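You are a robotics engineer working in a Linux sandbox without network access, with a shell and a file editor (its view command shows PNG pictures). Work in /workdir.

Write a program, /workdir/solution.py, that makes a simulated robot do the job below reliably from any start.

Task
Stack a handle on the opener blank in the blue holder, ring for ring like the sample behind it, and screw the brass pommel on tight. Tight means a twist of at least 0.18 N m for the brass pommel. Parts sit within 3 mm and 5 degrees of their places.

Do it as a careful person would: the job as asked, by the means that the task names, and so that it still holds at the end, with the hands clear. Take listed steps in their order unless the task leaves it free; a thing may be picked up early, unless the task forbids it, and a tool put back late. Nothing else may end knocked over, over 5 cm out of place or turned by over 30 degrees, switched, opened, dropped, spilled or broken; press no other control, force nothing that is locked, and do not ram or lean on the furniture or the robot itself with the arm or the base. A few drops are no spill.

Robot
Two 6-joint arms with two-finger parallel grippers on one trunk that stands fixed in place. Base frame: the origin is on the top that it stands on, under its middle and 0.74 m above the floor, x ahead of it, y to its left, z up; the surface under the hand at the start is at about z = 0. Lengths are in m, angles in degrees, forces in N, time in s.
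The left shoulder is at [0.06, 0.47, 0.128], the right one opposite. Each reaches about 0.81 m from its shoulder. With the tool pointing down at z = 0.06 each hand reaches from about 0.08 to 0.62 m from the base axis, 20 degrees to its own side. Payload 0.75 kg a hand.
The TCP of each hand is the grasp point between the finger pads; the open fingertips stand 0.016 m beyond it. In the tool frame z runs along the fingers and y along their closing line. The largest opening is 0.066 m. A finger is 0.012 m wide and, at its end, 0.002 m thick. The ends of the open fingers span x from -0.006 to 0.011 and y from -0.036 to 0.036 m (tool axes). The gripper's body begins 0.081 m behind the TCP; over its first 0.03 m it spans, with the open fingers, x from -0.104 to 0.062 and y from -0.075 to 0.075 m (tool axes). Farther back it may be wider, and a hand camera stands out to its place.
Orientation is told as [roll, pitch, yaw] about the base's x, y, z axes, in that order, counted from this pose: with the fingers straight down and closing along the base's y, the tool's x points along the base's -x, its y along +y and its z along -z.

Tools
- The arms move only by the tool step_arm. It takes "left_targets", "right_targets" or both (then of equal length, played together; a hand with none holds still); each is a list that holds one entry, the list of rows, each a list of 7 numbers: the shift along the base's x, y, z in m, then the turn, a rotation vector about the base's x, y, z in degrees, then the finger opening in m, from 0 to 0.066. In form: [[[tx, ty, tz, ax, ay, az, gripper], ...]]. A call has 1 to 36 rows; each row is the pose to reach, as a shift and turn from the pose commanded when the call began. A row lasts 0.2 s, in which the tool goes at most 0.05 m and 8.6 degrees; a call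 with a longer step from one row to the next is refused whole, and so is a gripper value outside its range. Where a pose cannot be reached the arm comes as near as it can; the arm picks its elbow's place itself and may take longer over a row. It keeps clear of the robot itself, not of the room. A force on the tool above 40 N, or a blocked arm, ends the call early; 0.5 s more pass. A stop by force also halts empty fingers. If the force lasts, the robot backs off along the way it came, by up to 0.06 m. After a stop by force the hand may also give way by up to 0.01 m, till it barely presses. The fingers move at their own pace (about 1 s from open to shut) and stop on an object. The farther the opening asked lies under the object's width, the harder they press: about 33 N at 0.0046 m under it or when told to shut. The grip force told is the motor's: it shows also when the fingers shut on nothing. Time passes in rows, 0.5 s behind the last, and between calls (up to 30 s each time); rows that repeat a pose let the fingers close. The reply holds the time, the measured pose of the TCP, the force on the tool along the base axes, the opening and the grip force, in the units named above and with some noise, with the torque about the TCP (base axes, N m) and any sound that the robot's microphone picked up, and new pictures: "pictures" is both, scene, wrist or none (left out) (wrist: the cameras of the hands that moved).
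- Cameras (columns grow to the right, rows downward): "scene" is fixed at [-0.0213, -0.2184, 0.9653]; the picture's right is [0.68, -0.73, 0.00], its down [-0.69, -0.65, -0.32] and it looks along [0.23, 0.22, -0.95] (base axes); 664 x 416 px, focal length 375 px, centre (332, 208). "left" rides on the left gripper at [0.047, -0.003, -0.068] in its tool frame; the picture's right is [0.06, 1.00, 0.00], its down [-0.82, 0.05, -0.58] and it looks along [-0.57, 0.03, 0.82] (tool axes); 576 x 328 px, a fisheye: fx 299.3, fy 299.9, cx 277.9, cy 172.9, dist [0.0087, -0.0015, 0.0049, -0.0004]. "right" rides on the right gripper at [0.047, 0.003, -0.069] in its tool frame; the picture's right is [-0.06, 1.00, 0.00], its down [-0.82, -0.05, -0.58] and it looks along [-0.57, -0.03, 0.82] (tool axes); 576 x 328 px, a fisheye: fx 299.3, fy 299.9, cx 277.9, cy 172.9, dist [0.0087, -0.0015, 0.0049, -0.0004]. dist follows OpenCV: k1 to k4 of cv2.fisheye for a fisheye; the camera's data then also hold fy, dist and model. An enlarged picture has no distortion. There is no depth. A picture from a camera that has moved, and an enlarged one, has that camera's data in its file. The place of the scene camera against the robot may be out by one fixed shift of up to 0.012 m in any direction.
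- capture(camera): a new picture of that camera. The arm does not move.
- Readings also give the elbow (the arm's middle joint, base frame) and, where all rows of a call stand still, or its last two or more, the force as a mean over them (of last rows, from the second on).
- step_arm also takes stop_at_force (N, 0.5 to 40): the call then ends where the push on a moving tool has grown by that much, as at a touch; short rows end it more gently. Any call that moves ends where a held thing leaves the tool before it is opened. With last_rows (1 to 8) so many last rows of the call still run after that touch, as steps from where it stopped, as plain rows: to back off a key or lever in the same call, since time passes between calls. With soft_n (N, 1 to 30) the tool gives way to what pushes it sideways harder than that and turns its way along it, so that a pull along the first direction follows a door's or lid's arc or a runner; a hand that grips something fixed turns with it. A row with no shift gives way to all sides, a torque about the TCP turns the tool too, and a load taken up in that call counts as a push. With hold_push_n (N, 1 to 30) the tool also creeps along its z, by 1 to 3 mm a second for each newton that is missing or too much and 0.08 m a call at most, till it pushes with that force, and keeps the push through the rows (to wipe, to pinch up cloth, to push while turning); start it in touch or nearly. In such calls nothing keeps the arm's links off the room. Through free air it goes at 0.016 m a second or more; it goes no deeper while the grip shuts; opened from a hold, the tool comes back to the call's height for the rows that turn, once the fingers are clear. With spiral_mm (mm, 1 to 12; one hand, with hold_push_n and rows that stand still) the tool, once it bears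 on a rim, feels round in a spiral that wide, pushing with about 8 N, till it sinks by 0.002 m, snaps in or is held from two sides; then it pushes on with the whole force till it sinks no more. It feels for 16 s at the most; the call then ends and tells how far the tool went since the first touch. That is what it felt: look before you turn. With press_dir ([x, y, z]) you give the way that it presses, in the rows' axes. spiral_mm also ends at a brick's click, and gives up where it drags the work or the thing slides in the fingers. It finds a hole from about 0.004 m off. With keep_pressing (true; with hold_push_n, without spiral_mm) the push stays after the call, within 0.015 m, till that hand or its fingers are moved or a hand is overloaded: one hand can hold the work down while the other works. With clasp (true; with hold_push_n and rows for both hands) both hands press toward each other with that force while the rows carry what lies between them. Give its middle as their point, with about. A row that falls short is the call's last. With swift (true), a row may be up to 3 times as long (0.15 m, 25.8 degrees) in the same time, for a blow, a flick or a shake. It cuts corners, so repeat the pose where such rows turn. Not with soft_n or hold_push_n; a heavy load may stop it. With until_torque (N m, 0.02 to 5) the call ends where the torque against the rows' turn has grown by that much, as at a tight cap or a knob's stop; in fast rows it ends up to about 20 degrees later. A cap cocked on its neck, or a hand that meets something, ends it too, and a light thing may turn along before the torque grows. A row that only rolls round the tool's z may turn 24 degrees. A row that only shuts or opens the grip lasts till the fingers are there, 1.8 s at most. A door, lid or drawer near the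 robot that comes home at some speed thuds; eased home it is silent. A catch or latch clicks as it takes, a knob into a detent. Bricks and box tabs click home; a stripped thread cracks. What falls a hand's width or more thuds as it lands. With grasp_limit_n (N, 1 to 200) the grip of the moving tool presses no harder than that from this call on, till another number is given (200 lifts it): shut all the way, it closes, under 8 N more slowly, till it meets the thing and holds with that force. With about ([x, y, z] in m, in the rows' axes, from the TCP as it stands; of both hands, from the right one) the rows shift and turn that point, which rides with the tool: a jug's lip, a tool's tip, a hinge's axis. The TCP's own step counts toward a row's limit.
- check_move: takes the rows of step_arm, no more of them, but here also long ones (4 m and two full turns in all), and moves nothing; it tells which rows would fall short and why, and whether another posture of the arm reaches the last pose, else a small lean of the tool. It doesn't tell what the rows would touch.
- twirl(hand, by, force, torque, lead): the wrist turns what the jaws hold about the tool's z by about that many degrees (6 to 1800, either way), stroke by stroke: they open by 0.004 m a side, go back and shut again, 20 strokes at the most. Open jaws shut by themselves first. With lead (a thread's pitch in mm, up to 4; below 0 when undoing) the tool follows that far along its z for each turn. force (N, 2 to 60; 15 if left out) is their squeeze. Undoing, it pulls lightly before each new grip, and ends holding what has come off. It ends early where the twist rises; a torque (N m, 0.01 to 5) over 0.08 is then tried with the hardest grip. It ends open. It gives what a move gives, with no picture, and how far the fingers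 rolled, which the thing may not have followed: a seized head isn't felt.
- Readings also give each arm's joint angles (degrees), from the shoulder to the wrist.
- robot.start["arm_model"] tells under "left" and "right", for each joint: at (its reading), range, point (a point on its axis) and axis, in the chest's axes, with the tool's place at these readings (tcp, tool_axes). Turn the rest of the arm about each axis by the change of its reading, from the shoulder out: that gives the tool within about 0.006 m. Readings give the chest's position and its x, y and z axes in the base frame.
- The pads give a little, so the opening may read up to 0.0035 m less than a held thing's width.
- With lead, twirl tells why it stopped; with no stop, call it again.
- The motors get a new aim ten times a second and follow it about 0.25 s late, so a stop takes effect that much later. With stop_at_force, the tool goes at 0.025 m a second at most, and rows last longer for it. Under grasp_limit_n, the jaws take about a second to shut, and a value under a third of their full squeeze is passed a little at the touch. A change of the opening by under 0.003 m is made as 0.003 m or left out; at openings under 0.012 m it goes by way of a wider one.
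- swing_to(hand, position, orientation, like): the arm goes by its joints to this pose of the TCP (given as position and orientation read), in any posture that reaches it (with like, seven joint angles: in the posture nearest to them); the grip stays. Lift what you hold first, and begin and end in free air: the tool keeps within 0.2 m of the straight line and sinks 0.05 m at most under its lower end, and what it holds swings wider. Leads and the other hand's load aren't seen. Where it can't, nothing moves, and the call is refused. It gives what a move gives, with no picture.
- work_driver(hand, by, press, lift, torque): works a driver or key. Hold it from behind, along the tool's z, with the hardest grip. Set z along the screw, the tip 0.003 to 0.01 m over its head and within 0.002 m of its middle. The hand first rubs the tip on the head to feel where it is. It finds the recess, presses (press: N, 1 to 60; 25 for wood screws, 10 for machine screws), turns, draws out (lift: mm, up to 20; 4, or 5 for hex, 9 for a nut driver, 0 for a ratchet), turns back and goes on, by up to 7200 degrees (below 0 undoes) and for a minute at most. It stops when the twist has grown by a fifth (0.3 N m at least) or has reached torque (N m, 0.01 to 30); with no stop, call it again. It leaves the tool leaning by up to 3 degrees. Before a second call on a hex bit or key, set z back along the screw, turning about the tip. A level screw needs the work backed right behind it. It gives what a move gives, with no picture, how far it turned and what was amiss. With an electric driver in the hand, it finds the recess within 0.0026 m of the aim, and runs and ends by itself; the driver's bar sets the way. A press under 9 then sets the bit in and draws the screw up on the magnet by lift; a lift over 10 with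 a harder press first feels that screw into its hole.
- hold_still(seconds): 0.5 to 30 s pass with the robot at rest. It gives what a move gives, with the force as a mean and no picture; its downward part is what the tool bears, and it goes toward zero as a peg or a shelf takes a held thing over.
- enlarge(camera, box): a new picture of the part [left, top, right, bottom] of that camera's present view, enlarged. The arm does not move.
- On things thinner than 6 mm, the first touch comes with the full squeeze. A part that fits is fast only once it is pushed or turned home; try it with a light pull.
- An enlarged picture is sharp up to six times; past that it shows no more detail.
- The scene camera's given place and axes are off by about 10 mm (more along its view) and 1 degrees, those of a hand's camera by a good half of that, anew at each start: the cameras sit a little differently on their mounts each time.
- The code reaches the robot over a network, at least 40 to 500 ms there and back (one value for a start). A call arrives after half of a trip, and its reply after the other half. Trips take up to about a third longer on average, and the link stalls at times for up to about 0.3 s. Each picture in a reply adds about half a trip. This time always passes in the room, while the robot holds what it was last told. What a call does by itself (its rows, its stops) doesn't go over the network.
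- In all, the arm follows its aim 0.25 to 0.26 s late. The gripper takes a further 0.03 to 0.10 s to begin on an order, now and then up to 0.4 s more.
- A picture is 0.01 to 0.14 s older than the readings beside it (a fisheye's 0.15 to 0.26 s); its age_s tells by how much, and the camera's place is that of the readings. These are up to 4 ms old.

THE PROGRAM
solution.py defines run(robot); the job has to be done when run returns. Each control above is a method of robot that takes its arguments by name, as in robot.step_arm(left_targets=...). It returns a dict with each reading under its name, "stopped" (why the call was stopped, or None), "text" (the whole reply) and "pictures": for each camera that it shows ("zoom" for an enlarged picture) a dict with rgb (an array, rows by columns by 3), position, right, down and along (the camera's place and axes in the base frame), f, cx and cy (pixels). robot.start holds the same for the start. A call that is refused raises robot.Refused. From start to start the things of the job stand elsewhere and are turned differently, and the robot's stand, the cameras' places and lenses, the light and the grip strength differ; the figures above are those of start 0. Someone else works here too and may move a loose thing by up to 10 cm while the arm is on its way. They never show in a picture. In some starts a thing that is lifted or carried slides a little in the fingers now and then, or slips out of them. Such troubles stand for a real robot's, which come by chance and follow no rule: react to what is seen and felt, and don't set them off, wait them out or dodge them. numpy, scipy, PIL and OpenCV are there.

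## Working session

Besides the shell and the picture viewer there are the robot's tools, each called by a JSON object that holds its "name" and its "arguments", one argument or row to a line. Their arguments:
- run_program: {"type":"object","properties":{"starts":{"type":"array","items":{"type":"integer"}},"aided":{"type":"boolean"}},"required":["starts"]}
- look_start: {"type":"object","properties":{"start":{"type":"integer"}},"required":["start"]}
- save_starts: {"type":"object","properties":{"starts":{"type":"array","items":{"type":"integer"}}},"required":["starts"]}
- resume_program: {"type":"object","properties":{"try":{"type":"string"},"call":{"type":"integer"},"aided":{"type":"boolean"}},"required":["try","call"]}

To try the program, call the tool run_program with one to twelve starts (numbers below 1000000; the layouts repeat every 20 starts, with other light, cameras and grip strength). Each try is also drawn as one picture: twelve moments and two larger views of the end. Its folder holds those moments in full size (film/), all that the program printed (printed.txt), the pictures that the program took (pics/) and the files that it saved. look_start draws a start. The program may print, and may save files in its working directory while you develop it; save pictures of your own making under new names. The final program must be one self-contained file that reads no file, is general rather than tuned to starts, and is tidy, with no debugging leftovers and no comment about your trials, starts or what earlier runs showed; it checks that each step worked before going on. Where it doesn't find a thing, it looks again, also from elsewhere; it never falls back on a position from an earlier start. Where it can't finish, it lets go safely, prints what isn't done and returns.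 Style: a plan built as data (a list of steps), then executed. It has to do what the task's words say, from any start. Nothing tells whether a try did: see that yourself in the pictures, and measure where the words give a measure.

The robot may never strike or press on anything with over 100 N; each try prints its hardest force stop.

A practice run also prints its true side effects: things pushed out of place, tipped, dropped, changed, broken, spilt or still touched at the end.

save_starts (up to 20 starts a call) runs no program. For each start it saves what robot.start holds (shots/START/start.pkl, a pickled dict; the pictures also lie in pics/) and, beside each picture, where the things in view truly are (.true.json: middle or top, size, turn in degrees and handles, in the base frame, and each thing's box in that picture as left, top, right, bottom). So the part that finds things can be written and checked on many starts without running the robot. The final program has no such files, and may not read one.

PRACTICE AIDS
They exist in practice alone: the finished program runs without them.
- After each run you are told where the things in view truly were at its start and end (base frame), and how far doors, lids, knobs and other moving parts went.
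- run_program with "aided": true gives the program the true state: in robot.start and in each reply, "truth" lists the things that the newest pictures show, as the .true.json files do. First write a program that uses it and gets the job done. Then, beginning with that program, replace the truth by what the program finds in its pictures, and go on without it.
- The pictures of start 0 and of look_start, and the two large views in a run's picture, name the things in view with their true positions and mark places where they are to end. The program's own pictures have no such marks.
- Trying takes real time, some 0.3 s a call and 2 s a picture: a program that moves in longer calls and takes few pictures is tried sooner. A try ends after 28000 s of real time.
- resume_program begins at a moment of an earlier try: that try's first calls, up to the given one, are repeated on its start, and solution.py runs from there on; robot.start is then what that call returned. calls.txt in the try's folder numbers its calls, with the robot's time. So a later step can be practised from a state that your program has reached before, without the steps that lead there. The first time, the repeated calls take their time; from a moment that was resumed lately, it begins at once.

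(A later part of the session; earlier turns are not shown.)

```bash
cd /workdir; cat src/p0*.py src/p1*.py src/p2*.py 2>/dev/null | head -700
```

```text
"""Stack the opener's handle like the sample and screw the pommel on.

Lengths are in metres and, unless a name says degrees, angles in radians.
A pose is a pair of a position and a rotation matrix, in the base frame.
"""
from contextlib import suppress
from dataclasses import dataclass, field, replace
from functools import lru_cache
from itertools import product

import cv2
import numpy as np
from scipy.optimize import least_squares
from scipy.spatial.transform import Rotation


# ---------------------------------------------------------------- geometry

UP = np.array([0.0, 0.0, 1.0])
TOOL_DOWN = np.diag([-1.0, 1.0, -1.0])
ORIGIN = (np.zeros(3), np.eye(3))


def norm(v):
    return float(np.linalg.norm(v))


def unit(v):
    return v / (np.linalg.norm(v, axis=-1, keepdims=True) + 1e-12)


def turn(vector):
    return Rotation.from_rotvec(vector).as_matrix()


def turn_of(matrix):
    return Rotation.from_matrix(matrix).as_rotvec()


def attitude(yaw_deg, tilt_deg):
    """The tool pointing down, its fingers tilted toward the given heading."""
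    angles = [0, -tilt_deg, yaw_deg]
    return Rotation.from_euler("xyz", angles, degrees=True).as_matrix() @ TOOL_DOWN


def heading(v):
    return float(np.degrees(np.arctan2(v[1], v[0])))


def degrees_between(a, b):
    return float(np.degrees(np.arccos(np.clip(unit(a) @ unit(b), -1, 1))))


def swing(a, b):
    """The smallest rotation that takes direction a to direction b."""
    axis = np.cross(a, b)
    if norm(axis) < 1e-9:
        axis = np.cross(a, [0.6, 0.8, 0.0])
    return turn(unit(axis) * np.radians(degrees_between(a, b)))


def compose(a, b):
    return a[0] + a[1] @ b[0], a[1] @ b[1]


def invert(a):
    return -a[1].T @ a[0], a[1].T


def place(pose, points):
    return pose[0] + np.asarray(points) @ pose[1].T


def shifted(pose, shift):
    return pose[0] + shift, pose[1]


def nudged(pose, twist):
    return pose[0] + twist[:3], turn(twist[3:]) @ pose[1]


def difference(a, b):
    """The shift and turn that take pose b to pose a."""
    return np.r_[a[0] - b[0], turn_of(a[1] @ b[1].T)]


def standing(x, y, yaw=0.0, z=0.0):
    return np.array([x, y, z], float), turn(UP * yaw)


# An outline is a pair of arrays: points on a body's visible edges, and the
# edges' directions there. The eye is given in the body's own frame.

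def join(outlines):
    return tuple(np.vstack(part) for part in zip(*outlines))


def segment(a, b, step):
    a, b = np.array(a, float), np.array(b, float)
    count = max(1, round(norm(b - a) / step))
    along = (np.arange(count)[:, None] + 0.5) / count
    return a + (b - a) * along, np.tile(unit(b - a), (count, 1))


def box_outline(low, high, eye, step):
    corners = np.array([low, high], float)
    facing = np.array([eye < corners[0], eye > corners[1]])
    lines = []
    for axis, s, t in product(range(3), (0, 1), (0, 1)):
        i, j = (axis + 1) % 3, (axis + 2) % 3
        if facing[s, i] or facing[t, j]:
            ends = corners.copy()
            ends[:, i], ends[:, j] = corners[s, i], corners[t, j]
            lines.append(segment(*ends, step))
    return join(lines)


def turned_outline(profile, eye, step, creases=(), count=64):
    """Outline of a turned body; its profile lists (radius, height) upward."""
    profile = np.array(profile, float)
    angle = np.arange(count) * 2 * np.pi / count
    out = np.c_[np.cos(angle), np.sin(angle), np.zeros(count)]
    run = np.diff(profile, axis=0)
    normal = unit(np.c_[run[:, 1], -run[:, 0]])
    level = normal[:, 0] * profile[:-1, 0] + normal[:, 1] * (profile[:-1, 1] - eye[2])
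    facing = normal[:, :1] * (out @ eye) > level[:, None]
    lines = []
    for k in range(1, len(profile) - 1):
        seen = facing[k - 1] | facing[k] if k in creases else facing[k - 1] != facing[k]
        lines.append((profile[k, 0] * out[seen] + profile[k, 1] * UP, np.cross(UP, out[seen])))
    for k, spread in enumerate(normal[:, 0] * norm(eye[:2])):
        if abs(level[k]) < spread and norm(run[k]) > 0.7 * step:
            for side in (-1, 1):
                at = np.arctan2(eye[1], eye[0]) + side * np.arccos(level[k] / spread)
                ends = [(r * np.cos(at), r * np.sin(at), z) for r, z in profile[k:k + 2]]
                lines.append(segment(*ends, step))
    return join(lines)


# ---------------------------------------------------------------- pictures

@dataclass
class Fit:
    """A body's pose in a picture, and how well its edges bear that out."""
    pose: tuple
    information: np.ndarray
    support: float
    seen: float


class View:
    """A picture together with the lens and the place of its camera."""

    def __init__(self, picture, pose=None):
        self.image = picture["rgb"].astype(np.float32)
        self.size = np.array(self.image.shape[1::-1])
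        self.focal = np.array([picture["f"], picture.get("fy", picture["f"])], float)
        self.centre = np.array([picture["cx"], picture["cy"]], float)
        self.fisheye = picture["dist"] if picture.get("model") == "fisheye" else None
        axes = np.array([picture["right"], picture["down"], picture["along"]]).T
        told = np.array(picture["position"], float), Rotation.from_matrix(axes).as_matrix()
        self.pose = pose or told
        self.covered = np.zeros(self.image.shape[:2], np.uint8)
        self._grain = {}

    def pixels(self, points):
        """Pixels of points that are given in the camera's frame."""
        if self.fisheye is None:
            flat = points[..., :2] / np.maximum(points[..., 2:], 1e-4)
        else:
            off_axis = np.hypot(points[..., 0], points[..., 1]) + 1e-12
            angle = np.arctan2(off_axis, points[..., 2])
            bent = angle * np.polyval([*self.fisheye[::-1], 1], np.minimum(angle, 1.5) ** 2)
            flat = points[..., :2] * (bent / off_axis)[..., None]
        return flat * self.focal + self.centre

    def project(self, points):
        return self.pixels((np.asarray(points) - self.pose[0]) @ self.pose[1])

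    def scale(self, point):
        """Pixels per metre at a point."""
        return self.focal[0] / norm(point - self.pose[0])

    def sample(self, pixels, image=None, blend=cv2.INTER_LINEAR):
        image = self.image if image is None else image
        grid = np.clip(pixels, -9, 9999).astype(np.float32).reshape(-1, pixels.shape[-2], 2)
        values = cv2.remap(image, grid, None, blend, borderMode=cv2.BORDER_REPLICATE)
        return values.reshape(*pixels.shape[:-1], -1)

    def shows(self, pixels):
        inside = ((pixels > 3) & (pixels < self.size - 4)).all(-1)
        return inside & (self.sample(pixels, self.covered, cv2.INTER_NEAREST)[..., 0] == 0)

    def cover(self, points, margin):
        """Mark what the hull of these points hides."""
        hull = cv2.convexHull(np.clip(self.project(points), -9999, 9999).astype(np.int32))
        cv2.fillConvexPoly(self.covered, hull, 1)
        cv2.polylines(self.covered, [hull], True, 1, max(1, int(2 * margin)))

    def trace(self, outline, pose):
        """An outline's offsets from the body's origin, pixels and normals."""
        points, tangents = outline(place(invert(pose), self.pose[0]))
        offsets, tangents = points @ pose[1].T, tangents @ pose[1].T
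        pixels = self.project(pose[0] + offsets)
        along = unit(self.project(pose[0] + offsets + 1e-4 * tangents) - pixels)
        return offsets, pixels, np.c_[-along[:, 1], along[:, 0]]

    def edges(self, pixels, normals, reach):
        """Distance along each normal to the likeliest edge, and its strength."""
        stride = max(0.5, reach / 12)
        steps = np.arange(-reach - 3 * stride, reach + 3.1 * stride, stride)
        across = pixels[:, None] + steps[None, :, None] * normals[:, None]
        along = np.c_[normals[:, 1], -normals[:, 0]][:, None]
        strip = sum(self.sample(across + k * along, blend=cv2.INTER_CUBIC) for k in (-1, 0, 1)) / 3
        slope = np.linalg.norm(strip[:, 4:] - strip[:, :-4], axis=2) / 2
        steps, inner = steps[3:-3], slope[:, 1:-1]
        peak = (inner >= slope[:, :-2]) & (inner > slope[:, 2:])
        best = (np.sqrt(inner) * peak * np.exp(-0.8 * (steps / reach) ** 2)).argmax(1)
        row = np.arange(len(best))
        before, at, after = (slope[row, best + k] for k in range(3))
        between = 0.5 * (before - after) / np.minimum(before - 2 * at + after, -1e-6)
        found = peak[row, best] & (at > 1.5) & self.shows(pixels)
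        return (np.where(found, steps[best] + stride * between, 0),
                np.where(found, np.minimum(at / 12, 1), 0))

    def fit(self, outline, pose, spread, prior=None):
        """Pull an outline onto the picture's edges; spread bounds shift and turn."""
        prior = prior or pose
        stiffness = np.diag(1 / np.square(spread))
        scale = self.scale(pose[0])
        fine = max(2, 0.00045 * scale)
        for reach in [*np.geomspace(max(8, 0.003 * scale), fine, 6), fine]:
            offsets, pixels, normals = self.trace(outline, pose)
            distance, strength = self.edges(pixels, normals, reach)
            moved = self.project(pose[0] + offsets + 1e-5 * np.eye(3)[:, None]) - pixels
            slope = (moved * normals).sum(2).T / 1e-5
            slope = np.c_[slope, np.cross(offsets, slope)]
            twist, pull = np.zeros(6), stiffness @ difference(prior, pose)
            for _ in range(4):
                left = distance - slope @ twist
                weight = strength / (1 + (3 * left / reach) ** 2) ** 2 * min(1, 2 * fine / reach) ** 2
                information = slope.T @ (slope * weight[:, None])
                twist = np.linalg.solve(information + stiffness, slope.T @ (weight * distance) + pull)
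            pose = nudged(pose, twist)
        seen = self.shows(pixels)
        borne = np.sqrt(strength) * np.exp(-2 * ((distance - slope @ twist) / fine) ** 2)
        return Fit(pose, information, borne.sum() / max(seen.sum(), 1), seen.mean())

    def grain(self, shrink):
        """The direction of the edge at each pixel, as a doubled angle."""
        if shrink not in self._grain:
            small = cv2.resize(self.image, None, fx=1 / shrink, fy=1 / shrink, interpolation=cv2.INTER_AREA)
            self._grain[shrink] = edge_grain(small, 1.0) * (self.covered[::shrink, ::shrink, None] == 0)[
                :small.shape[0], :small.shape[1]]
        return self._grain[shrink]

    def align(self, outline, pose, within):
        """Slide an outline across the picture to where it meets most edges."""
        shrink = 2 if self.scale(pose[0]) < 6000 else 4
        _, pixels, normals = self.trace(outline, pose)
        span = int(within * self.scale(pose[0]) / shrink) + 2
        grain = self.grain(shrink)
        cells = np.round((pixels + 0.5) / shrink - 0.5).astype(int)
        keep = ((cells >= -span) & (cells < np.array(grain.shape[1::-1]) + span)).all(1)
        if keep.sum() < 8:
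            return pose, 0.0
        cells, normals = cells[keep], normals[keep]
        low, high = cells.min(0), cells.max(0) + 1
        stamp = np.zeros((*(high - low)[::-1], 2), np.float32)
        np.add.at(stamp, tuple((cells - low).T[::-1]), doubled(normals))
        grain = cv2.copyMakeBorder(grain, *[2 * span] * 4, cv2.BORDER_CONSTANT)
        grain = grain[low[1] + span:high[1] + 3 * span, low[0] + span:high[0] + 3 * span]
        score = cv2.matchTemplate(grain, stamp, cv2.TM_CCORR)
        shift = (np.array(np.unravel_index(score.argmax(), score.shape)[::-1]) - span) * shrink
        sight = unit(pose[0] - self.pose[0])
        sideways = np.linalg.svd(sight[None])[2][1:]
        slope = (self.project(pose[0] + 1e-3 * sideways) - self.project(pose[0])).T / 1e-3
        return shifted(pose, np.linalg.solve(slope, shift) @ sideways), score.max() / len(keep)


def doubled(normals):
    return np.stack([normals[..., 0] ** 2 - normals[..., 1] ** 2, 2 * normals[..., 0] * normals[..., 1]], -1)


def edge_grain(image, blur):
    smooth = cv2.GaussianBlur(image, (0, 0), blur)
    slopes = np.stack([cv2.Sobel(smooth, -1, 1, 0), cv2.Sobel(smooth, -1, 0, 1)], -1) / 8
    grain = doubled(slopes).sum(2)
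    return grain / (np.linalg.norm(grain, axis=2, keepdims=True) + 30)
```

```bash
cd /workdir; cat src/p3*.py src/p4*.py src/p5*.py src/p6*.py
```

```text
# ---------------------------------------------------------------- the arm's linkage

JOINTS = [0, 1, 3, 4, 5, 6]
FLANGE = turn([0, -np.pi / 2, 0]) @ TOOL_DOWN


@dataclass(frozen=True)
class Linkage:
    """Closed-form kinematics of one arm. Each method takes one case or rows of them."""
    shoulder: np.ndarray
    upper: float
    fore: float
    hand: float
    bend: float
    offsets: np.ndarray

    @classmethod
    def from_model(cls, model, chest):
        points = np.array(model["point"])[JOINTS]
        upper = points[2] - points[1]
        lean = np.arctan2(upper @ np.cross(model["axis"][1], UP), upper[2])
        return cls(points[1] + chest, norm(upper), norm(points[4] - points[2]),
                   norm(model["tcp"] - points[4]), lean - np.radians(model["at"][1]), np.zeros(6))

    def frames(self, q):
        """The elbow, the wrist and the tool's attitude."""
        q = q + self.offsets
        lean, pitch = q[..., 1:2] + self.bend, q[..., 1:2] + q[..., 2:3] - np.pi / 2
        out = np.stack([np.cos(q[..., 0]), np.sin(q[..., 0]), 0 * q[..., 0]], -1)
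        elbow = self.shoulder + self.upper * (np.sin(lean) * out + np.cos(lean) * UP)
        wrist = elbow + self.fore * (np.cos(pitch) * out - np.sin(pitch) * UP)
        forearm = Rotation.from_euler("ZY", np.concatenate([q[..., :1], pitch], -1))
        return elbow, wrist, (forearm * Rotation.from_euler("XYX", q[..., 3:])).as_matrix() @ FLANGE

    def forward(self, q):
        _, wrist, axes = self.frames(q)
        return wrist + self.hand * axes[..., 2], axes

    def inverse(self, pose):
        """Joint angles for a pose; out of reach, the elbow is straight."""
        position, axes = pose
        wrist = position - self.hand * axes[..., 2] - self.shoulder
        out, up = np.hypot(wrist[..., 0], wrist[..., 1]), wrist[..., 2]
        span = np.hypot(out, up)
        spread = (self.upper ** 2 + span ** 2 - self.fore ** 2) / (2 * self.upper * span)
        lean = np.arctan2(out, up) - np.arccos(np.clip(spread, -1, 1))
        pitch = np.arctan2(self.upper * np.cos(lean) - up, out - self.upper * np.sin(lean))
        base, lift = np.arctan2(wrist[..., 1], wrist[..., 0]), lean - self.bend
        forearm = Rotation.from_euler("ZY", np.stack([base, pitch], -1))
        hand = (forearm.inv() * Rotation.from_matrix(axes @ FLANGE.T)).as_euler("XYX")
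        return np.concatenate([np.stack([base, lift, pitch + np.pi / 2 - lift], -1), hand], -1) - self.offsets

    def jacobian(self, q, point):
        """How a point of the tool shifts and turns with each joint."""
        positions, axes = self.forward(q + 1e-6 * np.eye(7, 6, -1))
        positions = positions + axes @ point
        return np.c_[positions[1:] - positions[0], turn_of(axes[1:] @ axes[0].T)].T / 1e-6


# ---------------------------------------------------------------- what the things look like

RADIUS = 0.013
POMMEL, SLEEVE = "brass pommel", "maple sleeve"
HEIGHT = {
    "brass ferrule": 0.011, "black spacer": 0.005, "white spacer": 0.005, "red spacer": 0.005,
    "blue spacer": 0.005, "green spacer": 0.005, "yellow spacer": 0.005, "copper ring": 0.005,
    "leather washer": 0.009, SLEEVE: 0.020, POMMEL: 0.018,
}
RINGS = [kind for kind in HEIGHT if kind != POMMEL]

BOARD_HALF, BOARD_TOP, PEDESTAL_TOP = 0.087, 0.009, 0.017
PEGS = np.array([(x, y, PEDESTAL_TOP) for x, y in product((-0.058, 0, 0.058), repeat=2)])
SHOULDER_TOP, ROD_TOP = 0.076, 0.1915

# A tone is a hue in degrees, a saturation and a log brightness against the table's.
# Each surface has a range of each: glare makes it paler and brighter.
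ANY_HUE = (-60, 300)
SURFACES = {
    "table": ((80, 150), (0.11, 0.3), (-0.4, 0.25)),
    "wood": ((27, 37), (0.2, 0.45), (0.4, 0.8)),
    "holder": ((203, 213), (0.35, 0.65), (-0.3, 0.4)),
    "brass": ((35, 42), (0.5, 0.95), (0.1, 0.65)),
    "pale": (ANY_HUE, (0, 0.13), (0.05, 1)),
    "grey": (ANY_HUE, (0, 0.1), (-0.8, -0.1)),
    "dark": (ANY_HUE, (0, 0.3), (-3, -1.05)),
}
FACES = {
    "brass ferrule": ((35, 40), (0.1, 0.92), (0.33, 0.8)),
    "black spacer": (ANY_HUE, (0, 0.25), (-1.1, -0.15)),
    "white spacer": (ANY_HUE, (0, 0.12), (0.58, 0.9)),
    "red spacer": ((3, 10), (0.42, 0.95), (0.48, 0.8)),
    "blue spacer": ((211, 218), (0.35, 0.85), (0.35, 0.62)),
    "green spacer": ((112, 130), (0.24, 0.6), (0.28, 0.5)),
    "yellow spacer": ((38, 42), (0.45, 0.8), (0.62, 0.9)),
    "copper ring": ((19, 25), (0.12, 0.85), (0.4, 0.86)),
    "leather washer": ((19, 24), (0.5, 0.76), (-0.1, 0.3)),
    SLEEVE: ((30, 35), (0.2, 0.4), (0.52, 0.8)),
    POMMEL: ((35, 40), (0.52, 0.85), (0.28, 0.65)),
}
FLANKS = {
    "brass ferrule": ((34, 49), (0.8, 1), (-0.3, 0.6)),
    "black spacer": (ANY_HUE, (0, 0.62), (-2, -0.6)),
    "white spacer": (ANY_HUE, (0, 0.32), (0.15, 0.9)),
    "red spacer": ((4, 13), (0.75, 1), (-0.35, 0.65)),
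    "blue spacer": ((209, 227), (0.3, 0.95), (-0.6, 0.45)),
    "green spacer": ((82, 130), (0.48, 0.85), (-0.8, 0.4)),
    "yellow spacer": ((38, 44), (0.62, 0.9), (0.4, 0.85)),
    "copper ring": ((21, 28), (0.62, 0.92), (0.15, 0.62)),
    "leather washer": ((21, 26), (0.64, 0.84), (-1.1, 0)),
    SLEEVE: ((32, 38), (0.38, 0.7), (-0.45, 0.8)),
    POMMEL: ((35, 48), (0.7, 1), (-0.5, 0.55)),
}
# High above the table, copper mirrors its green.
STACKED_FLANKS = {**FLANKS, "copper ring": ((27, 31), (0.82, 1), (-0.05, 0.45))}


def tone_of(rgb, level):
    hsv = cv2.cvtColor(np.float32(rgb).reshape(-1, 1, 3) + 4, cv2.COLOR_RGB2HSV).reshape(np.shape(rgb))
    return np.stack([(hsv[..., 0] + 60) % 360 - 60, hsv[..., 1], np.log(hsv[..., 2].clip(1)) - level], -1)


def outside(values, low, high):
    return np.abs(values - np.clip(values, low, high))


def misfit(tones, ranges):
    """How far these tones lie outside a surface's ranges; the hue of a pale tone says little."""
    hue, saturation, brightness = (outside(tones[..., k], *ranges[k]) for k in range(3))
    hue = np.radians(np.minimum(hue, 70)) * tones[..., 1]
    return (hue / 0.03) ** 2 + (saturation / 0.05) ** 2 + (brightness / 0.1) ** 2


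def table_level(view):
    """Log brightness of the table top in a wide picture."""
    tones = tone_of(view.image[::3, ::3], 0)
    green = (np.abs(tones[..., 0] - 130) < 50) & (tones[..., 1] > 0.08)
    return float(np.median(tones[green if green.any() else ~green][:, 2]))


def part_outline(kind):
    half, rim = HEIGHT[kind] / 2, RADIUS - 0.00004
    if kind == POMMEL:
        dome = [(0.0129, 0.001), (0.0125, 0.003), (0.0117, 0.0047), (0.0098, 0.0066), (0.007, 0.008), (0.0035, 0.0088)]
        profile, creases = [(0, -half), (0.0128, -half), *dome, (0, half)], ()
    else:
        upper = [(rim, half - 0.0005), (rim - 0.0005, half), (0.0043, half), (0.0033, half - 0.001)]
        profile = [(0.0033, 0), *[(r, -z) for r, z in upper[::-1]], *upper, (0.0033, 0)]
        creases = (2, 3, 4, 5, 6, 7)

    def outline(eye):
        points, tangents = turned_outline(profile, eye, 0.001, creases)
        keep = (np.hypot(*points.T[:2]) > 0.006) | (points[:, 2] * np.sign(eye[2]) > 0)
        return points[keep], tangents[keep]
    return outline


def tip_outline(bare):
    """The rod's threaded end, of which this length stands out of the stack."""
    profile = [(0, -0.03), (0.00285, -0.03), (0.00285, -0.0106), (0.003, -0.0104), (0.003, -0.0015), (0.002, 0), (0, 0)]

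    def outline(eye):
        points, tangents = turned_outline(profile, eye, 0.0005, creases=(2, 5), count=40)
        keep = points[:, 2] > -min(0.022, bare - 0.001)
        return points[keep], tangents[keep]
    return outline


def board_outline(eye):
    return box_outline((-BOARD_HALF, -BOARD_HALF, 0), (BOARD_HALF, BOARD_HALF, BOARD_TOP), eye, 0.003)


def holder_outline(eye):
    return join([box_outline((-0.03, -0.05, 0), (0.03, 0.05, 0.008), eye, 0.002),
                 box_outline((-0.015, -0.031, 0.008), (0.015, 0.031, 0.03), eye, 0.002)])


def sample_outline(eye):
    label = [(-0.0356, -0.05, 0.003), (-0.0356, 0.05, 0.003), (-0.0284, 0.05, 0.03), (-0.0284, -0.05, 0.03)]
    return join([*(segment(label[k - 1], label[k], 0.003) for k in range(4)),
                 box_outline((0.0305, -0.04, 0.008), (0.0335, 0.04, 0.223), eye, 0.004),
                 turned_outline([(0, SHOULDER_TOP), (RADIUS, SHOULDER_TOP), (RADIUS, 0.19)], eye, 0.002)])


def lattice(xs, ys, zs):
    return np.array(list(product(xs, ys, zs)), float)


def rim(half_x, half_y, z):
    steps = (-0.8, -0.4, 0, 0.4, 0.8)
    return np.vstack([lattice((-half_x, half_x), np.multiply(steps, half_y), [z]),
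                      lattice(np.multiply(steps, half_x), (-half_y, half_y), [z])])


@dataclass(frozen=True)
class Fixture:
    """A large thing: its edges, and groups of points with the surfaces that may show there."""
    name: str
    outline: object
    symmetry_deg: int
    pattern: tuple
    least_score: float


BOARD = Fixture("board", board_outline, 90, (
    (rim(0.08, 0.08, BOARD_TOP), ("wood",)),
    (lattice((-0.029, 0.029), (-0.029, 0.029), [BOARD_TOP]), ("wood",)),
    (rim(0.098, 0.098, BOARD_TOP), ("table", "holder", "pale"))), 0.42)
HOLDER = Fixture("holder", holder_outline, 180, (
    (rim(0.024, 0.044, 0.008), ("holder",)),
    (rim(0.039, 0.059, 0.008), ("table", "wood", "pale"))), 0.45)
SAMPLE = Fixture("sample", sample_outline, 360, (
    (lattice([-0.032], (-0.044, -0.038, 0.038, 0.044), [0.016]), ("pale",)),
    (lattice((-0.005, 0.008), (-0.042, -0.036, 0.036, 0.042), [0.008]), ("dark",)),
    (lattice([0.03], (-0.032, -0.024, 0.024, 0.032), (0.1, 0.15, 0.21)), ("pale", "grey")),
    (lattice([0.03], (-0.05, 0.05), (0.1, 0.15, 0.21)), ("table", "wood", "dark")),
    (lattice((-0.005, 0.005), (-0.005, 0.005), [0.19]), ("brass", "wood"))), 0.3)


# ---------------------------------------------------------------- finding things in a picture

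WORK_AREA = np.array([(-0.25, -0.6), (0.75, 0.6)])


class Grid:
    """A grid on the table onto which pictures are laid out flat."""

    def __init__(self, area, cell):
        self.low, self.cell = area[0], cell
        self.xs, self.ys = (np.arange(low, high, cell) for low, high in area.T)

    def pixels(self, view, z):
        x, y = np.meshgrid(self.xs, self.ys, indexing="ij")
        return view.project(np.stack([x, y, np.full_like(x, z)], -1))

    def point(self, index, z):
        return np.r_[self.low + self.cell * np.array(index), z]


def find_fixture(view, level, fixture, count=1):
    """Poses of up to count such fixtures that the picture shows, best first."""
    grid, border = Grid(WORK_AREA, 0.004), 36
    tones = tone_of(view.image, level)
    surfaces = np.argmin([misfit(tones, ranges) for ranges in SURFACES.values()], axis=0)
    layers = {}
    for points, names in fixture.pattern:
        wanted = np.isin(surfaces, [list(SURFACES).index(name) for name in names]).astype(np.float32)
        for z in np.unique(points[:, 2]):
            pixels = grid.pixels(view, z)
            layer = view.sample(pixels, wanted)[..., 0] * view.shows(pixels)
            layers[names, z] = np.pad(cv2.GaussianBlur(layer, (0, 0), 0.8), border)
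    yaws = np.radians(np.arange(0, fixture.symmetry_deg, 6 if fixture.symmetry_deg < 360 else 10))
    rows, columns = len(grid.xs), len(grid.ys)
    scores = np.ones((len(yaws), rows, columns), np.float32)
    for score, yaw in zip(scores, yaws):
        for points, names in fixture.pattern:
            cells = np.round(points @ turn(UP * yaw).T / grid.cell).astype(int) + border
            score *= sum(layers[names, z][i:i + rows, j:j + columns]
                         for (i, j, _), z in zip(cells, points[:, 2])) / len(points)
    found = []
    while len(found) < count and scores.max() > fixture.least_score:
        k, i, j = np.unravel_index(scores.argmax(), scores.shape)
        found.append(standing(*grid.point((i, j), 0)[:2], yaws[k]))
        scores[:, max(0, i - 30):i + 30, max(0, j - 30):j + 30] = 0
    return found


# ---------------------------------------------------------------- the arm

class Setback(Exception):
    """A step went wrong in a way that another attempt may mend."""


class Halt(Setback):
    """A move ended early, or without its load."""


WIDE_OPEN = 0.066
FULL_GRIP = 200
FINGERTIP = 0.0158
COMFORT = np.radians([(-165, 165), (-95, 64), (23, 168), (-150, 150), (10, 121), (-165, 165)])


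def finger_section(back):
    """A finger's extent this far behind its tip: least x, most x and thickness."""
    return -0.0016 - 0.113 * back, 0.0092 + 0.197 * back, 0.002 + 0.42 * back


def finger_points(gap, side):
    points = []
    for back in (0, 0.006, 0.014, 0.024, 0.036, 0.05, 0.066):
        low, high, thick = finger_section(back)
        points.append(lattice(np.linspace(low, high, 3), side * (gap / 2 + np.array([0, thick])), [FINGERTIP - back]))
    return np.vstack(points)


def finger_outline(gap):
    lines = []
    for side in (-1, 1):
        near, far = (np.array([x, side * gap / 2, FINGERTIP]) for x in finger_section(0)[1::-1])
        lines += [segment(near, near + [0.0059, side * 0.0133, -0.03], 0.0015), segment(near, far, 0.001),
                  segment(far, far + [-0.0034, 0, -0.03], 0.0015)]
    return lambda eye: join(lines)


# Balls (x, y, z, radius) in the tool's frame round the rail, the cameras and the wrist.
GRIPPER_BALLS = np.array(
    [(x, y, -0.1, 0.024) for x in (-0.012, 0.012) for y in np.linspace(-0.056, 0.056, 5)]
    + [(0.048, 0, -0.078, 0.018), (0.045, 0, -0.1, 0.02), (-0.05, 0, -0.108, 0.03), (-0.08, 0, -0.108, 0.03),
       (-0.095, 0, -0.135, 0.032), (-0.05, 0, -0.15, 0.032)]
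    + [(0, 0, z, 0.043) for z in (-0.14, -0.17, -0.2)])


class Arm:
    """One arm with its camera. It learns how far it truly stands from its readings."""

    # Joint offsets, shoulder shift, link lengths, and the camera's shift and turn.
    ERROR_SPREAD = np.r_[np.radians([1.5] * 6), [0.003] * 3, [0.002] * 2, [0.0005] * 3, np.radians([0.3] * 3)]

    def __init__(self, robot, side):
        self.robot, self.side = robot, side
        model = robot.start["arm_model"][side]
        self.told = self.linkage = Linkage.from_model(model, np.array(robot.start["chest position"]))
        axes, points = np.array(model["axis"])[JOINTS], np.array(model["point"])[JOINTS]
        self.senses = np.sign([axes[0, 2], 1, 1, axes[3] @ (points[4] - points[2]), 1, axes[5] @ model["tool_axes"][2]])
        self.opening = WIDE_OPEN
        self.load = None
        self.drift = np.zeros(3)
        self.rod_drift = None
        self.read(robot.start)
        self.aim = self.told.forward(self.q)
        self.lens = View(robot.start["pictures"][side])
        self.level = table_level(self.lens)
        self.mount = self.seat = compose(invert(self.told.forward(self.q)), self.lens.pose)
        self.home = self.told.inverse((self.told.shoulder + [0.22, 0, 0.18], TOOL_DOWN))

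    def read(self, reply):
        q = np.radians(reply[f"{self.side}_joint angles"])[JOINTS] * self.senses
        rest = reply[f"{self.side}_position"] - self.told.forward(q)[0]
        self.q = q + np.linalg.pinv(self.told.jacobian(q, ORIGIN[0])[:3]) @ rest
        self.gap = reply[f"{self.side}_finger_gap"]
        self.twist = -float(reply[f"{self.side}_wrist_torque"] @ self.told.forward(self.q)[1][:, 2])

    def with_errors(self, errors):
        told = self.told
        return (replace(told, offsets=errors[:6], shoulder=told.shoulder + errors[6:9],
                        upper=told.upper + errors[9], fore=told.fore + errors[10]),
                nudged(self.seat, errors[11:]))

    def seat_camera(self, view):
        """Find the camera's true place on the gripper from the open fingers in its picture."""
        view.pose, fingers = self.mount, finger_outline(self.gap)
        starts = [view.align(fingers, shifted(ORIGIN, depth * self.mount[1][:, 2]), 0.018)[0]
                  for depth in np.arange(-0.016, 0.017, 0.004)]
        best = max((view.fit(fingers, pose, [0.01] * 3 + [0.005] * 3) for pose in starts), key=lambda fit: fit.support)
        if best.support < 0.5:
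            return False
        self.mount = self.seat = compose(invert(best.pose), self.mount)
        return True

    @property
    def tool(self):
        return self.linkage.forward(self.q)

    @property
    def camera(self):
        return compose(self.tool, self.mount)

    @property
    def parked(self):
        return np.abs(self.q - self.home).max() < np.radians(12)

    def bearing(self, point):
        return heading(point - self.linkage.shoulder)

    @staticmethod
    def can_take(q):
        return ((q > COMFORT[:, 0]) & (q < COMFORT[:, 1])).all(-1)

    def body(self, q, gap, load=None):
        """Balls that make up the arm at these joint angles: their centres and radii."""
        fingers = np.vstack([finger_points(gap, side) for side in (-1, 1)])
        balls = np.vstack([np.c_[fingers, np.zeros(len(fingers))], GRIPPER_BALLS,
                           *([] if load is None else [np.r_[load.pose[0], 0.016]])])
        elbow, wrist, axes = self.linkage.frames(np.atleast_2d(q))
        hand = wrist[:, None] + (balls[:, :3] + self.linkage.hand * UP) @ axes.transpose(0, 2, 1)
        links = elbow[:, None] + np.linspace(0, 0.8, 5)[:, None] * (wrist - elbow)[:, None]
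        return np.concatenate([hand, links], 1), np.r_[balls[:, 3], [0.05] * 5]

    def look(self, point, half_width):
        """An enlarged picture round a point, this many camera pixels to each side."""
        self.lens.pose = self.camera
        centre = np.clip(self.lens.project(point), half_width, self.lens.size - half_width)
        box = [int(edge) for edge in (*(centre - half_width), *(centre + half_width))]
        return self.view(self.robot.enlarge(camera=self.side, box=box)["pictures"]["zoom"])

    def view(self, picture):
        view = View(picture, self.camera)
        for side in (-1, 1):
            view.cover(place(self.tool, finger_points(self.gap, side)[:36]), 0)
        return view

    def trail(self, q):
        """How far beyond each joint its aim has to lie to move it down, and up, against weight and friction."""
        _, wrist, axes = self.told.frames(q)
        out = np.array([np.cos(q[0]), np.sin(q[0]), 0])
        hand = self.told.hand * axes[:, 2] @ out
        reach = (wrist - self.told.shoulder) @ out + hand / 2
        sag = [0, 0.18 - 3.2 * reach, -0.33, 0, 0.03 - 2.2 * hand, 0]
        slack = [0.14, 0.31 + 1.62 * reach, 0.45, 0.12, 0.2 + 0.7 * abs(hand), 0.13]
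        return np.radians(sag + np.outer((-1, 1), slack))

    def anchor(self):
        """Give the arm a known aim, at which it stays where it is."""
        aim = self.told.forward(self.q + self.trail(self.q).mean(0))
        angles = Rotation.from_matrix(aim[1] @ TOOL_DOWN).as_euler("xyz", degrees=True)
        like = np.insert(np.degrees(self.q * self.senses), 2, 0)
        self.aim = self.told.forward(self.q)
        with suppress(self.robot.Refused):
            reply = self.robot.swing_to(hand=self.side, position=aim[0].tolist(), orientation=angles.tolist(),
                                        like=like.tolist())
            self.read(reply)
            self.aim = self.told.forward(self.q) if reply["stopped"] else aim

    def send(self, rows, **limits):
        """Play rows of shifts and turns that count from the present aim."""
        targets = [[*map(float, row[:3]), *map(float, np.degrees(row[3:])), self.opening] for row in rows]
        reply = self.robot.step_arm(**{f"{self.side}_targets": [targets]}, **limits)
        self.aim = nudged(self.aim, rows[-1])
        self.read(reply)
        if reply["stopped"]:
            self.anchor()
            raise Halt(reply["stopped"])
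        if self.load is not None and self.gap < 0.02:
            raise Halt(f"the {self.load.kind} has left the fingers")

    def play(self, path, hold=0, insist=0.0):
        """Go through these joint angles, a row each; a joint that stuck gets up to insist more of a lead."""
        path = [*path, *[path[-1]] * hold]
        q, lead = self.q, self.told.inverse(self.aim) - self.q
        while path:
            rows = [np.zeros(6)]
            while path and len(rows) < 32 and norm(rows[-1][3:]) < 2.5:
                target = path.pop(0)
                down, up = self.trail(target)
                down, up = lead.clip(down - insist, down), lead.clip(up, up + insist)
                q, lead = target, np.clip(lead + (target - q) * (up - down) / np.radians(0.08), down, up)
                row = difference(self.told.forward(q + lead), self.aim)
                step = row - rows[-1]
                pieces = int(max(norm(step[:3]) / 0.048, norm(step[3:]) / np.radians(8.3))) + 1
                rows += list(np.linspace(rows[-1], row, pieces + 1)[1:])
            self.send(rows[1:])

    def roll(self, angle, pace_deg, **limits):
        """Turn the last joint alone, by at most this much a row."""
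        count = int(np.degrees(abs(angle)) / pace_deg) + 1
        self.send(np.linspace(np.zeros(6), np.r_[0, 0, 0, angle * self.aim[1][:, 2]], count + 1)[1:], **limits)

    def paced(self, dense, step):
        """Joint angles a row apart along a closely given way, easing off at both ends."""
        positions, axes = self.linkage.forward(dense)
        turns = np.linalg.norm(turn_of(axes[1:] @ axes[:-1].transpose(0, 2, 1)), axis=1)
        shifts = np.linalg.norm(np.diff(positions, axis=0), axis=1)
        effort = np.max([shifts, turns / 3.1, np.abs(np.diff(dense, axis=0)).max(1) / 3.75], axis=0) / step
        clock = np.r_[0, np.cumsum(effort + 1e-9)]
        paces = np.r_[0.5, np.ones(max(0, int(np.ceil(clock[-1] - 1.3)))), 0.55, 0.25]
        times = np.cumsum(paces) / paces.sum() * clock[-1]
        return np.stack([np.interp(times, clock, joint) for joint in dense.T], 1)

    def slide(self, *goals, step=0.012):
        """Take the tool through these poses in straight lines."""
        poses = [nudged(start, share * difference(goal, start))
                 for start, goal in zip([self.tool, *goals], goals) for share in np.linspace(0, 1, 9)]
        self.play(self.paced(np.array([self.linkage.inverse(pose) for pose in poses]), step))

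    def steer(self, goal, point):
        """A short step that puts a point of the tool right; it spares the stiff shoulder a small turn."""
        change = self.linkage.inverse(goal) - self.q
        lead = self.told.inverse(self.aim) - self.q - self.trail(self.q).mean(0)
        if abs(change[1]) < np.radians(0.8 if change[1] * lead[1] <= 0 else 0.15):
            weight = np.array([1, 1, 0.5, 0.04, 0.04, 0.04])
            slope = self.linkage.jacobian(self.q, point) * weight[:, None] * [1, 0, 1, 1, 1, 1]
            wanted = np.r_[place(goal, point) - place(self.tool, point), turn_of(goal[1] @ self.tool[1].T)]
            change = np.linalg.lstsq(slope, wanted * weight, rcond=None)[0]
        self.play([self.q + change], insist=np.radians(0.25))

    def miss(self, goal, point):
        return place(self.tool, point) - place(goal, point)

    def settle(self, goal, point, sideways, upward):
        """Steer until a point of the tool is this near its goal; tell whether it is."""
        for attempt in range(7):
            miss, lenience = self.miss(goal, point), 1 + 0.15 * attempt
            if norm(miss[:2]) < sideways * lenience and abs(miss[2]) < upward * lenience:
                return True
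            if attempt < 6:
                self.steer(goal, point)
        return False

    def jaws(self, opening, **limits):
        self.opening = opening
        self.send([np.zeros(6)], **limits)

    def lifted(self, q, height):
        """The nearest joint angles with the tool at least this high."""
        position, axes = self.linkage.forward(q)
        if position[2] >= height:
            return q
        inward = unit((self.linkage.shoulder - position) * [1, 1, 0])
        for back in np.arange(0, 0.15, 0.015):
            raised = self.linkage.inverse((np.r_[position[:2], height] + back * inward, axes))
            if raised[2] > np.radians(32):
                break
        return raised if self.can_take(raised) else q
```

```bash
cd /workdir; cat src/p7*.py
```

```text
# ---------------------------------------------------------------- what stands on the table

UPRIGHT_SPREAD = [0.01, 0.01, 0.004, 0.01, 0.01, 0.001]


@dataclass(eq=False)
class Part:
    """A ring or the pommel: its middle and axis, and how badly each kind would explain it."""
    kind: str
    pose: tuple
    doubt: dict = field(default_factory=dict)
    failed_attitudes: list = field(default_factory=list)

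    @property
    def axis(self):
        return self.pose[1][:, 2]

    @property
    def level(self):
        return (self.axis[2] if self.kind == POMMEL else abs(self.axis[2])) > 0.995

    @property
    def top(self):
        upright = abs(self.axis[2])
        return self.pose[0][2] + HEIGHT[self.kind] / 2 * upright + RADIUS * np.sqrt(max(0, 1 - upright ** 2))


def block(pose, half_x, half_y, top, rounding=0.0, forward=0.0):
    """An obstacle that stands on the table: a box with rounded corners."""
    x, y, _ = place(pose, [forward, 0, 0])
    return x, y, np.radians(heading(pose[1][:, 0])), half_x - rounding, half_y - rounding, rounding, top


def post(point, radius, top):
    return block(standing(*point[:2]), radius, radius, top, radius)


def corners(pose, half_x, half_y, top, forward=0.0):
    return place(pose, lattice((forward - half_x, forward + half_x), (-half_y, half_y), (0, top)))


class Bench:
    """All that is known of the things on the table."""

    def __init__(self, shoulders):
        self.shoulders = shoulders
        self.boards, self.parts, self.stacked = [], [], []
        self.holder = self.sample = None

    @property
    def tip(self):
        return self.holder[0] + ROD_TOP * UP

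    @property
    def stack_top(self):
        return SHOULDER_TOP + sum(HEIGHT[kind] for kind in self.stacked)

    def note(self, part):
        """Add a part that was seen, together with what earlier looks at that place showed."""
        for known in [known for known in self.parts if norm((known.pose[0] - part.pose[0])[:2]) < 0.022]:
            self.parts.remove(known)
            least = min(known.doubt.values())
            part.doubt = {kind: doubt + 0.7 * min(known.doubt[kind] - least, 12) for kind, doubt in part.doubt.items()}
        part.kind = min(part.doubt, key=part.doubt.get)
        self.parts.append(part)

    def supports(self, point, within):
        """Heights at which a part near this point may rest."""
        heights = set()
        for board in self.boards:
            local = place(invert(board), point)
            inside = BOARD_HALF - np.abs(local[:2]).max()
            if np.linalg.norm((PEGS - local)[:, :2], axis=1).min() < within:
                heights.add(PEDESTAL_TOP)
            if inside > -within:
                heights.add(BOARD_TOP)
            if inside > within:
                return sorted(heights)
        return sorted(heights | {0.0})

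    def resting_height(self, kind, centre):
        """The height nearest this one at which the middle of a level part may be."""
        heights = np.array(self.supports(centre, 0.006)) + HEIGHT[kind] / 2
        return heights[np.abs(heights - centre[2]).argmin()]

    def obstacles(self, without=None):
        solids = [block(ORIGIN, 5, 5, 0), post(ORIGIN[0], 0.05, 0.11), block(ORIGIN, 0.1, 0.028, 1, 0.028, -0.07)]
        for shoulder in self.shoulders:
            foot = standing(*shoulder[:2])
            solids += [block(foot, 0.16, 0.105, 0.03, 0.06, -0.055), post(shoulder, 0.075, 0.16)]
        for board in self.boards:
            solids.append(block(board, BOARD_HALF, BOARD_HALF, BOARD_TOP))
            solids += [post(peg, 0.007, 0.021) for peg in place(board, PEGS)
                       if without is None or norm((peg - without.pose[0])[:2]) > 0.004]
        if self.holder is not None:
            solids += [block(self.holder, 0.03, 0.05, 0.01), block(self.holder, 0.015, 0.031, 0.03),
                       block(self.holder, 0.006, 0.022, 0.066), post(self.tip, RADIUS + 0.001, self.stack_top),
                       post(self.tip, 0.004, ROD_TOP)]
        if self.sample is not None:
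            solids += [block(self.sample, 0.037, 0.05, 0.032), post(self.sample[0], 0.022, 0.203),
                       block(self.sample, 0.004, 0.04, 0.225, forward=0.032), block(self.sample, 1, 2, 2, forward=1.27)]
        for part in self.parts:
            if part is not without:
                solids.append(post(part.pose[0], RADIUS if part.level else 0.016, part.top))
        return np.array(solids)

    def cover(self, view):
        """Mark what the tall things hide in a picture."""
        view.cover(corners(ORIGIN, 0.05, 0.05, 0.06), 2)
        if self.holder is not None:
            view.cover(corners(self.holder, 0.03, 0.05, 0.02), 2)
            view.cover(corners(self.holder, 0.016, 0.018, self.stack_top + 0.003), 2)
        if self.sample is not None:
            view.cover(corners(self.sample, 0.036, 0.05, 0.03), 2)
            view.cover(corners(self.sample, 0.024, 0.04, 0.225, 0.01), 2)


def clearance(body, obstacles):
    """The least distance between each set of balls and the obstacles."""
    centres, radii = body
    least = np.full(len(centres), 0.1)
    low, high = centres.min((0, 1)), centres.max((0, 1))
    for x, y, yaw, half_x, half_y, rounding, top in obstacles:
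        span = np.hypot(half_x, half_y) + rounding + 0.08
        if top < low[2] - 0.08 or (np.array([x, y]) < low[:2] - span).any() or (np.array([x, y]) > high[:2] + span).any():
            continue
        dx, dy = centres[..., 0] - x, centres[..., 1] - y
        along = np.abs(dx * np.cos(yaw) + dy * np.sin(yaw)) - half_x
        across = np.abs(dy * np.cos(yaw) - dx * np.sin(yaw)) - half_y
        distance = beyond(beyond(along, across) - rounding, centres[..., 2] - top) - radii
        least = np.minimum(least, distance.min(1))
    return least


def beyond(a, b):
    """Signed distance from a corner, given the signed distances from its two faces."""
    return np.hypot(np.maximum(a, 0), np.maximum(b, 0)) + np.minimum(np.maximum(a, b), 0)


def spot_parts(view, level, area, z):
    """Places at height z where the picture shows something round or of a part's colour."""
    grid = Grid(area, 0.001)
    pixels = grid.pixels(view, z)
    blur = max(0.3, 0.0004 * view.scale(np.r_[area.mean(0), z]))
    flat = view.sample(pixels, cv2.GaussianBlur(view.image, (0, 0), blur))
    shown = view.shows(pixels)
    offsets = np.stack(np.meshgrid(*[np.arange(-22, 23)] * 2, indexing="ij"), -1).astype(np.float32)
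    distance = np.linalg.norm(offsets, axis=2)

    def mean_over(image, stamp, weight=1):
        return cv2.filter2D(image.astype(np.float32), -1, stamp * weight / stamp.sum(), borderType=cv2.BORDER_CONSTANT)

    grain, band = edge_grain(flat, 0.9) * shown[..., None], np.exp(-0.5 * (distance - 12.7) ** 2)
    outward = doubled(unit(offsets[..., ::-1]))
    roundness = sum(mean_over(grain[..., k], band, outward[..., k]) for k in (0, 1))
    face, around = (np.float32((distance > low) & (distance < high)) for low, high in ((4.5, 10.5), (16, 22)))
    tones = tone_of(flat, level)
    table, wood = (misfit(tones, SURFACES[name]) for name in ("table", "wood"))
    colour = np.zeros_like(roundness)
    for kind in HEIGHT:
        ground = np.minimum(9, table if kind == SLEEVE else np.minimum(table, wood + 1))
        member = shown * (0.5 + 0.5 * np.tanh((ground - misfit(tones, FACES[kind])) / 2))
        apart = 1 - 0.55 * mean_over(member + ~shown, around)
        if kind == SLEEVE:
            apart = 0.25 + 0.75 * mean_over(shown & (table < wood), around)
        colour = np.maximum(colour, mean_over(member, face) * apart)
    score, spots = colour + roundness, []
    while score.max() > 0.85:
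        i, j = np.unravel_index(score.argmax(), score.shape)
        spots.append(grid.point((i, j), z))
        cv2.circle(score, (int(j), int(i)), 21, 0, -1)
    return spots


def circle(radius, z=0.0):
    angle = np.arange(24) * np.pi / 12
    return np.c_[radius * np.cos(angle), radius * np.sin(angle), np.full(24, z)]


def tone_at(view, level, pose, points):
    """The middling tone of those of these points of a body that the picture shows."""
    pixels = view.project(place(pose, points))
    shown = view.shows(pixels)
    return tone_of(np.median(view.sample(pixels)[shown if shown.any() else ~shown], axis=0), level)


def face_tone(view, level, pose, z):
    return tone_at(view, level, pose, np.vstack([circle(radius, z) for radius in (0.0065, 0.0085, 0.0105)]))


def colour_doubt(view, level, kind, pose):
    """How unlike this kind's the face, the hole and the flank of a part at this pose look."""
    height, eye = HEIGHT[kind], place(invert(pose), view.pose[0])
    top = np.sign(eye[2]) * height * (0.35 if kind == POMMEL else 0.5)
    face = face_tone(view, level, pose, top)
    hole = min(tone_at(view, level, pose, circle(radius, top))[2] for radius in (0.0015, 0.0022, 0.0028, 0.0034))
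    shade = (-0.1, 9) if kind == POMMEL else (-9, -0.8) if height > 0.01 else (-9, 9 if "black" in kind else -0.25)
    wall = np.vstack([circle(RADIUS, share * height) for share in (-0.2, 0, 0.2)])
    flank = tone_at(view, level, pose, wall[wall[:, :2] @ unit(eye[:2]) > 0.7 * RADIUS])
    slant, scale = abs(unit(eye)[2]), view.scale(pose[0])
    return (min(1, 2 * slant) * (min(misfit(face, FACES[kind]), 25) + min((outside(hole - face[2], *shade) / 0.1) ** 2, 9))
            + min(1, np.sqrt(1 - slant ** 2) * height * scale / 4) ** 2 * min(misfit(flank, FLANKS[kind]), 16))


def on_sight(view, point, z):
    """The point at height z that lies in line with this one in the picture."""
    sight = point - view.pose[0]
    return view.pose[0] + sight * (z - view.pose[0][2]) / sight[2]


def fit_doubt(view, level, kind, fit):
    usual = 0.92 if kind == POMMEL else 0.82
    return colour_doubt(view, level, kind, fit.pose) + 30 * (usual - fit.support) + 30 * (fit.seen < 0.6)


def identify(view, level, spot, bench):
    """Fit each likely kind of part, standing level on what is there, to a spot; return the best, or None."""
    face = face_tone(view, level, (spot, np.eye(3)), 0)
    fits, doubt = {}, dict.fromkeys(HEIGHT, 40.0)
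    for kind in sorted(HEIGHT, key=lambda kind: misfit(face, FACES[kind]))[:5]:
        outline, height = part_outline(kind), HEIGHT[kind]
        starts = []
        for support in (0.0, BOARD_TOP, PEDESTAL_TOP):
            middle = on_sight(view, spot, support + height - (0.007 if kind == POMMEL else 0)) * [1, 1, 0]
            if support in bench.supports(middle, 0.008):
                starts.append(view.align(outline, (middle + (support + height / 2) * UP, np.eye(3)), 0.005))
        if starts and misfit(face, FACES[kind]) < 25:
            pose = max(starts, key=lambda start: start[1])[0]
            fits[kind] = view.fit(outline, pose, [0.01, 0.01, 0.003, 0.02, 0.02, 0.001])
            doubt[kind] = fit_doubt(view, level, kind, fits[kind])
    kind = min(doubt, key=doubt.get)
    return Part(kind, (fits[kind].pose[0], np.eye(3)), doubt) if doubt[kind] < 13 else None


def fit_any_way_up(view, level, kind, centre, within):
    """The fit of a part near this place that is least in doubt, however it lies, and that doubt."""
    outline = part_outline(kind)
    cones = [(0, 1), (21, 8), (43, 10), (66, 12), (90, 16)] + [(115, 12), (145, 8), (180, 1)] * (kind == POMMEL)
    starts = [view.align(outline, (centre, turn(UP * 2 * np.pi * k / count) @ turn([0, np.radians(tilt), 0])), within)
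              for tilt, count in cones for k in range(count)]
    fits = [view.fit(outline, pose, [0.01] * 3 + [0.2] * 3) for pose, _ in sorted(starts, key=lambda start: -start[1])[:6]]
    return min(((fit, fit_doubt(view, level, kind, fit)) for fit in fits), key=lambda pair: pair[1])


def settle_pose(view, level, part, stands_level):
    """A part as a close picture shows it near its supposed pose, or None if it isn't there."""
    if stands_level:
        outline = part_outline(part.kind)
        fit = view.fit(outline, part.pose, UPRIGHT_SPREAD)
        free = view.fit(outline, fit.pose, [0.01] * 3 + [0.2] * 3)
        if fit.support > 0.55 and degrees_between(free.pose[1][:, 2], UP) < 7:
            return replace(part, pose=(fit.pose[0], np.eye(3)))
    fit, doubt = fit_any_way_up(view, level, part.kind, part.pose[0], 0.016)
    if doubt > 20:
        return None
    axis = fit.pose[1][:, 2]
    axis = axis if part.kind == POMMEL or axis[2] > 0 else -axis
    return replace(part, pose=(fit.pose[0], swing(UP, axis) if degrees_between(axis, UP) > 7 else np.eye(3)))


def tops_stack(view, level, kind, top):
    """Whether the picture shows a ring of this kind lying on the stack that ended at this point."""
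    outline, middle = part_outline(kind), top + HEIGHT[kind] / 2 * UP
    starts = [view.align(outline, (middle + depth * unit(middle - view.pose[0]), np.eye(3)), 0.008)[0]
              for depth in (0, 0.005, -0.005)]
    fit = max((view.fit(outline, start, UPRIGHT_SPREAD) for start in starts), key=lambda fit: fit.support)
    face = face_tone(view, level, fit.pose, HEIGHT[kind] / 2)
    print("tops", kind, round(fit.support, 2), (1000 * (fit.pose[0] - middle)).round(1), face.round(2), misfit(face, FACES[kind]).round(1))
    return fit.support > 0.45 and abs(fit.pose[0][2] - middle[2]) < 0.0045 and misfit(face, FACES[kind]) < 40


def flank_misfits(view, level, pose, heights):
    """For each kind, how unlike it the front of an upright handle looks at each of these heights."""
    eye = place(invert(pose), view.pose[0])
    angle, z = np.meshgrid(np.arctan2(eye[1], eye[0]) + np.linspace(-0.8, 0.8, 25), heights)
    pixels = view.project(place(pose, np.stack([RADIUS * np.cos(angle), RADIUS * np.sin(angle), z], -1)))
    tones = tone_of(np.median(view.sample(pixels), axis=1), level)
    return {kind: np.log1p(misfit(tones, STACKED_FLANKS[kind])) for kind in HEIGHT}


def read_stack(view, level, pose):
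    """The likeliest reading of a finished handle: its doubt, and its parts' kinds from the bottom up."""
    cell, below = 0.0005, 6
    heights = SHOULDER_TOP + cell * (np.arange(260) - below + 0.5)
    misfits = flank_misfits(view, level, pose, heights)
    best = {row: (0.3 * abs(row - below), ()) for row in range(2 * below)}
    readings = []
    for row in range(len(heights)):
        if row not in best:
            continue
        cost, kinds = best[row]
        for kind, height in HEIGHT.items():
            rows = round(height / cell)
            body = misfits[kind][row + 2:row + (20 if kind == POMMEL else rows - 2)]
            if kind == POMMEL and abs(heights[row] - ROD_TOP + 0.008) < 0.0045:
                readings.append((cost + body.sum(), (*kinds, kind)))
            elif kind != POMMEL and row + rows < len(heights):
                for end in (row + rows - 1, row + rows, row + rows + 1):
                    total = cost + 1 + rows * body.mean() + 2 * (end != row + rows)
                    if total < best.get(end, (np.inf,))[0]:
                        best[end] = total, (*kinds, kind)
    return min(readings)


def read_handle(view, pose):
    """The kinds of a finished handle's parts from the bottom up, or None where the picture leaves doubt."""
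    doubt, kinds = min(read_stack(view, table_level(view) + shade, pose) for shade in (0, -0.15, 0.15, 0.3))
    return kinds if doubt < 75 else None
```

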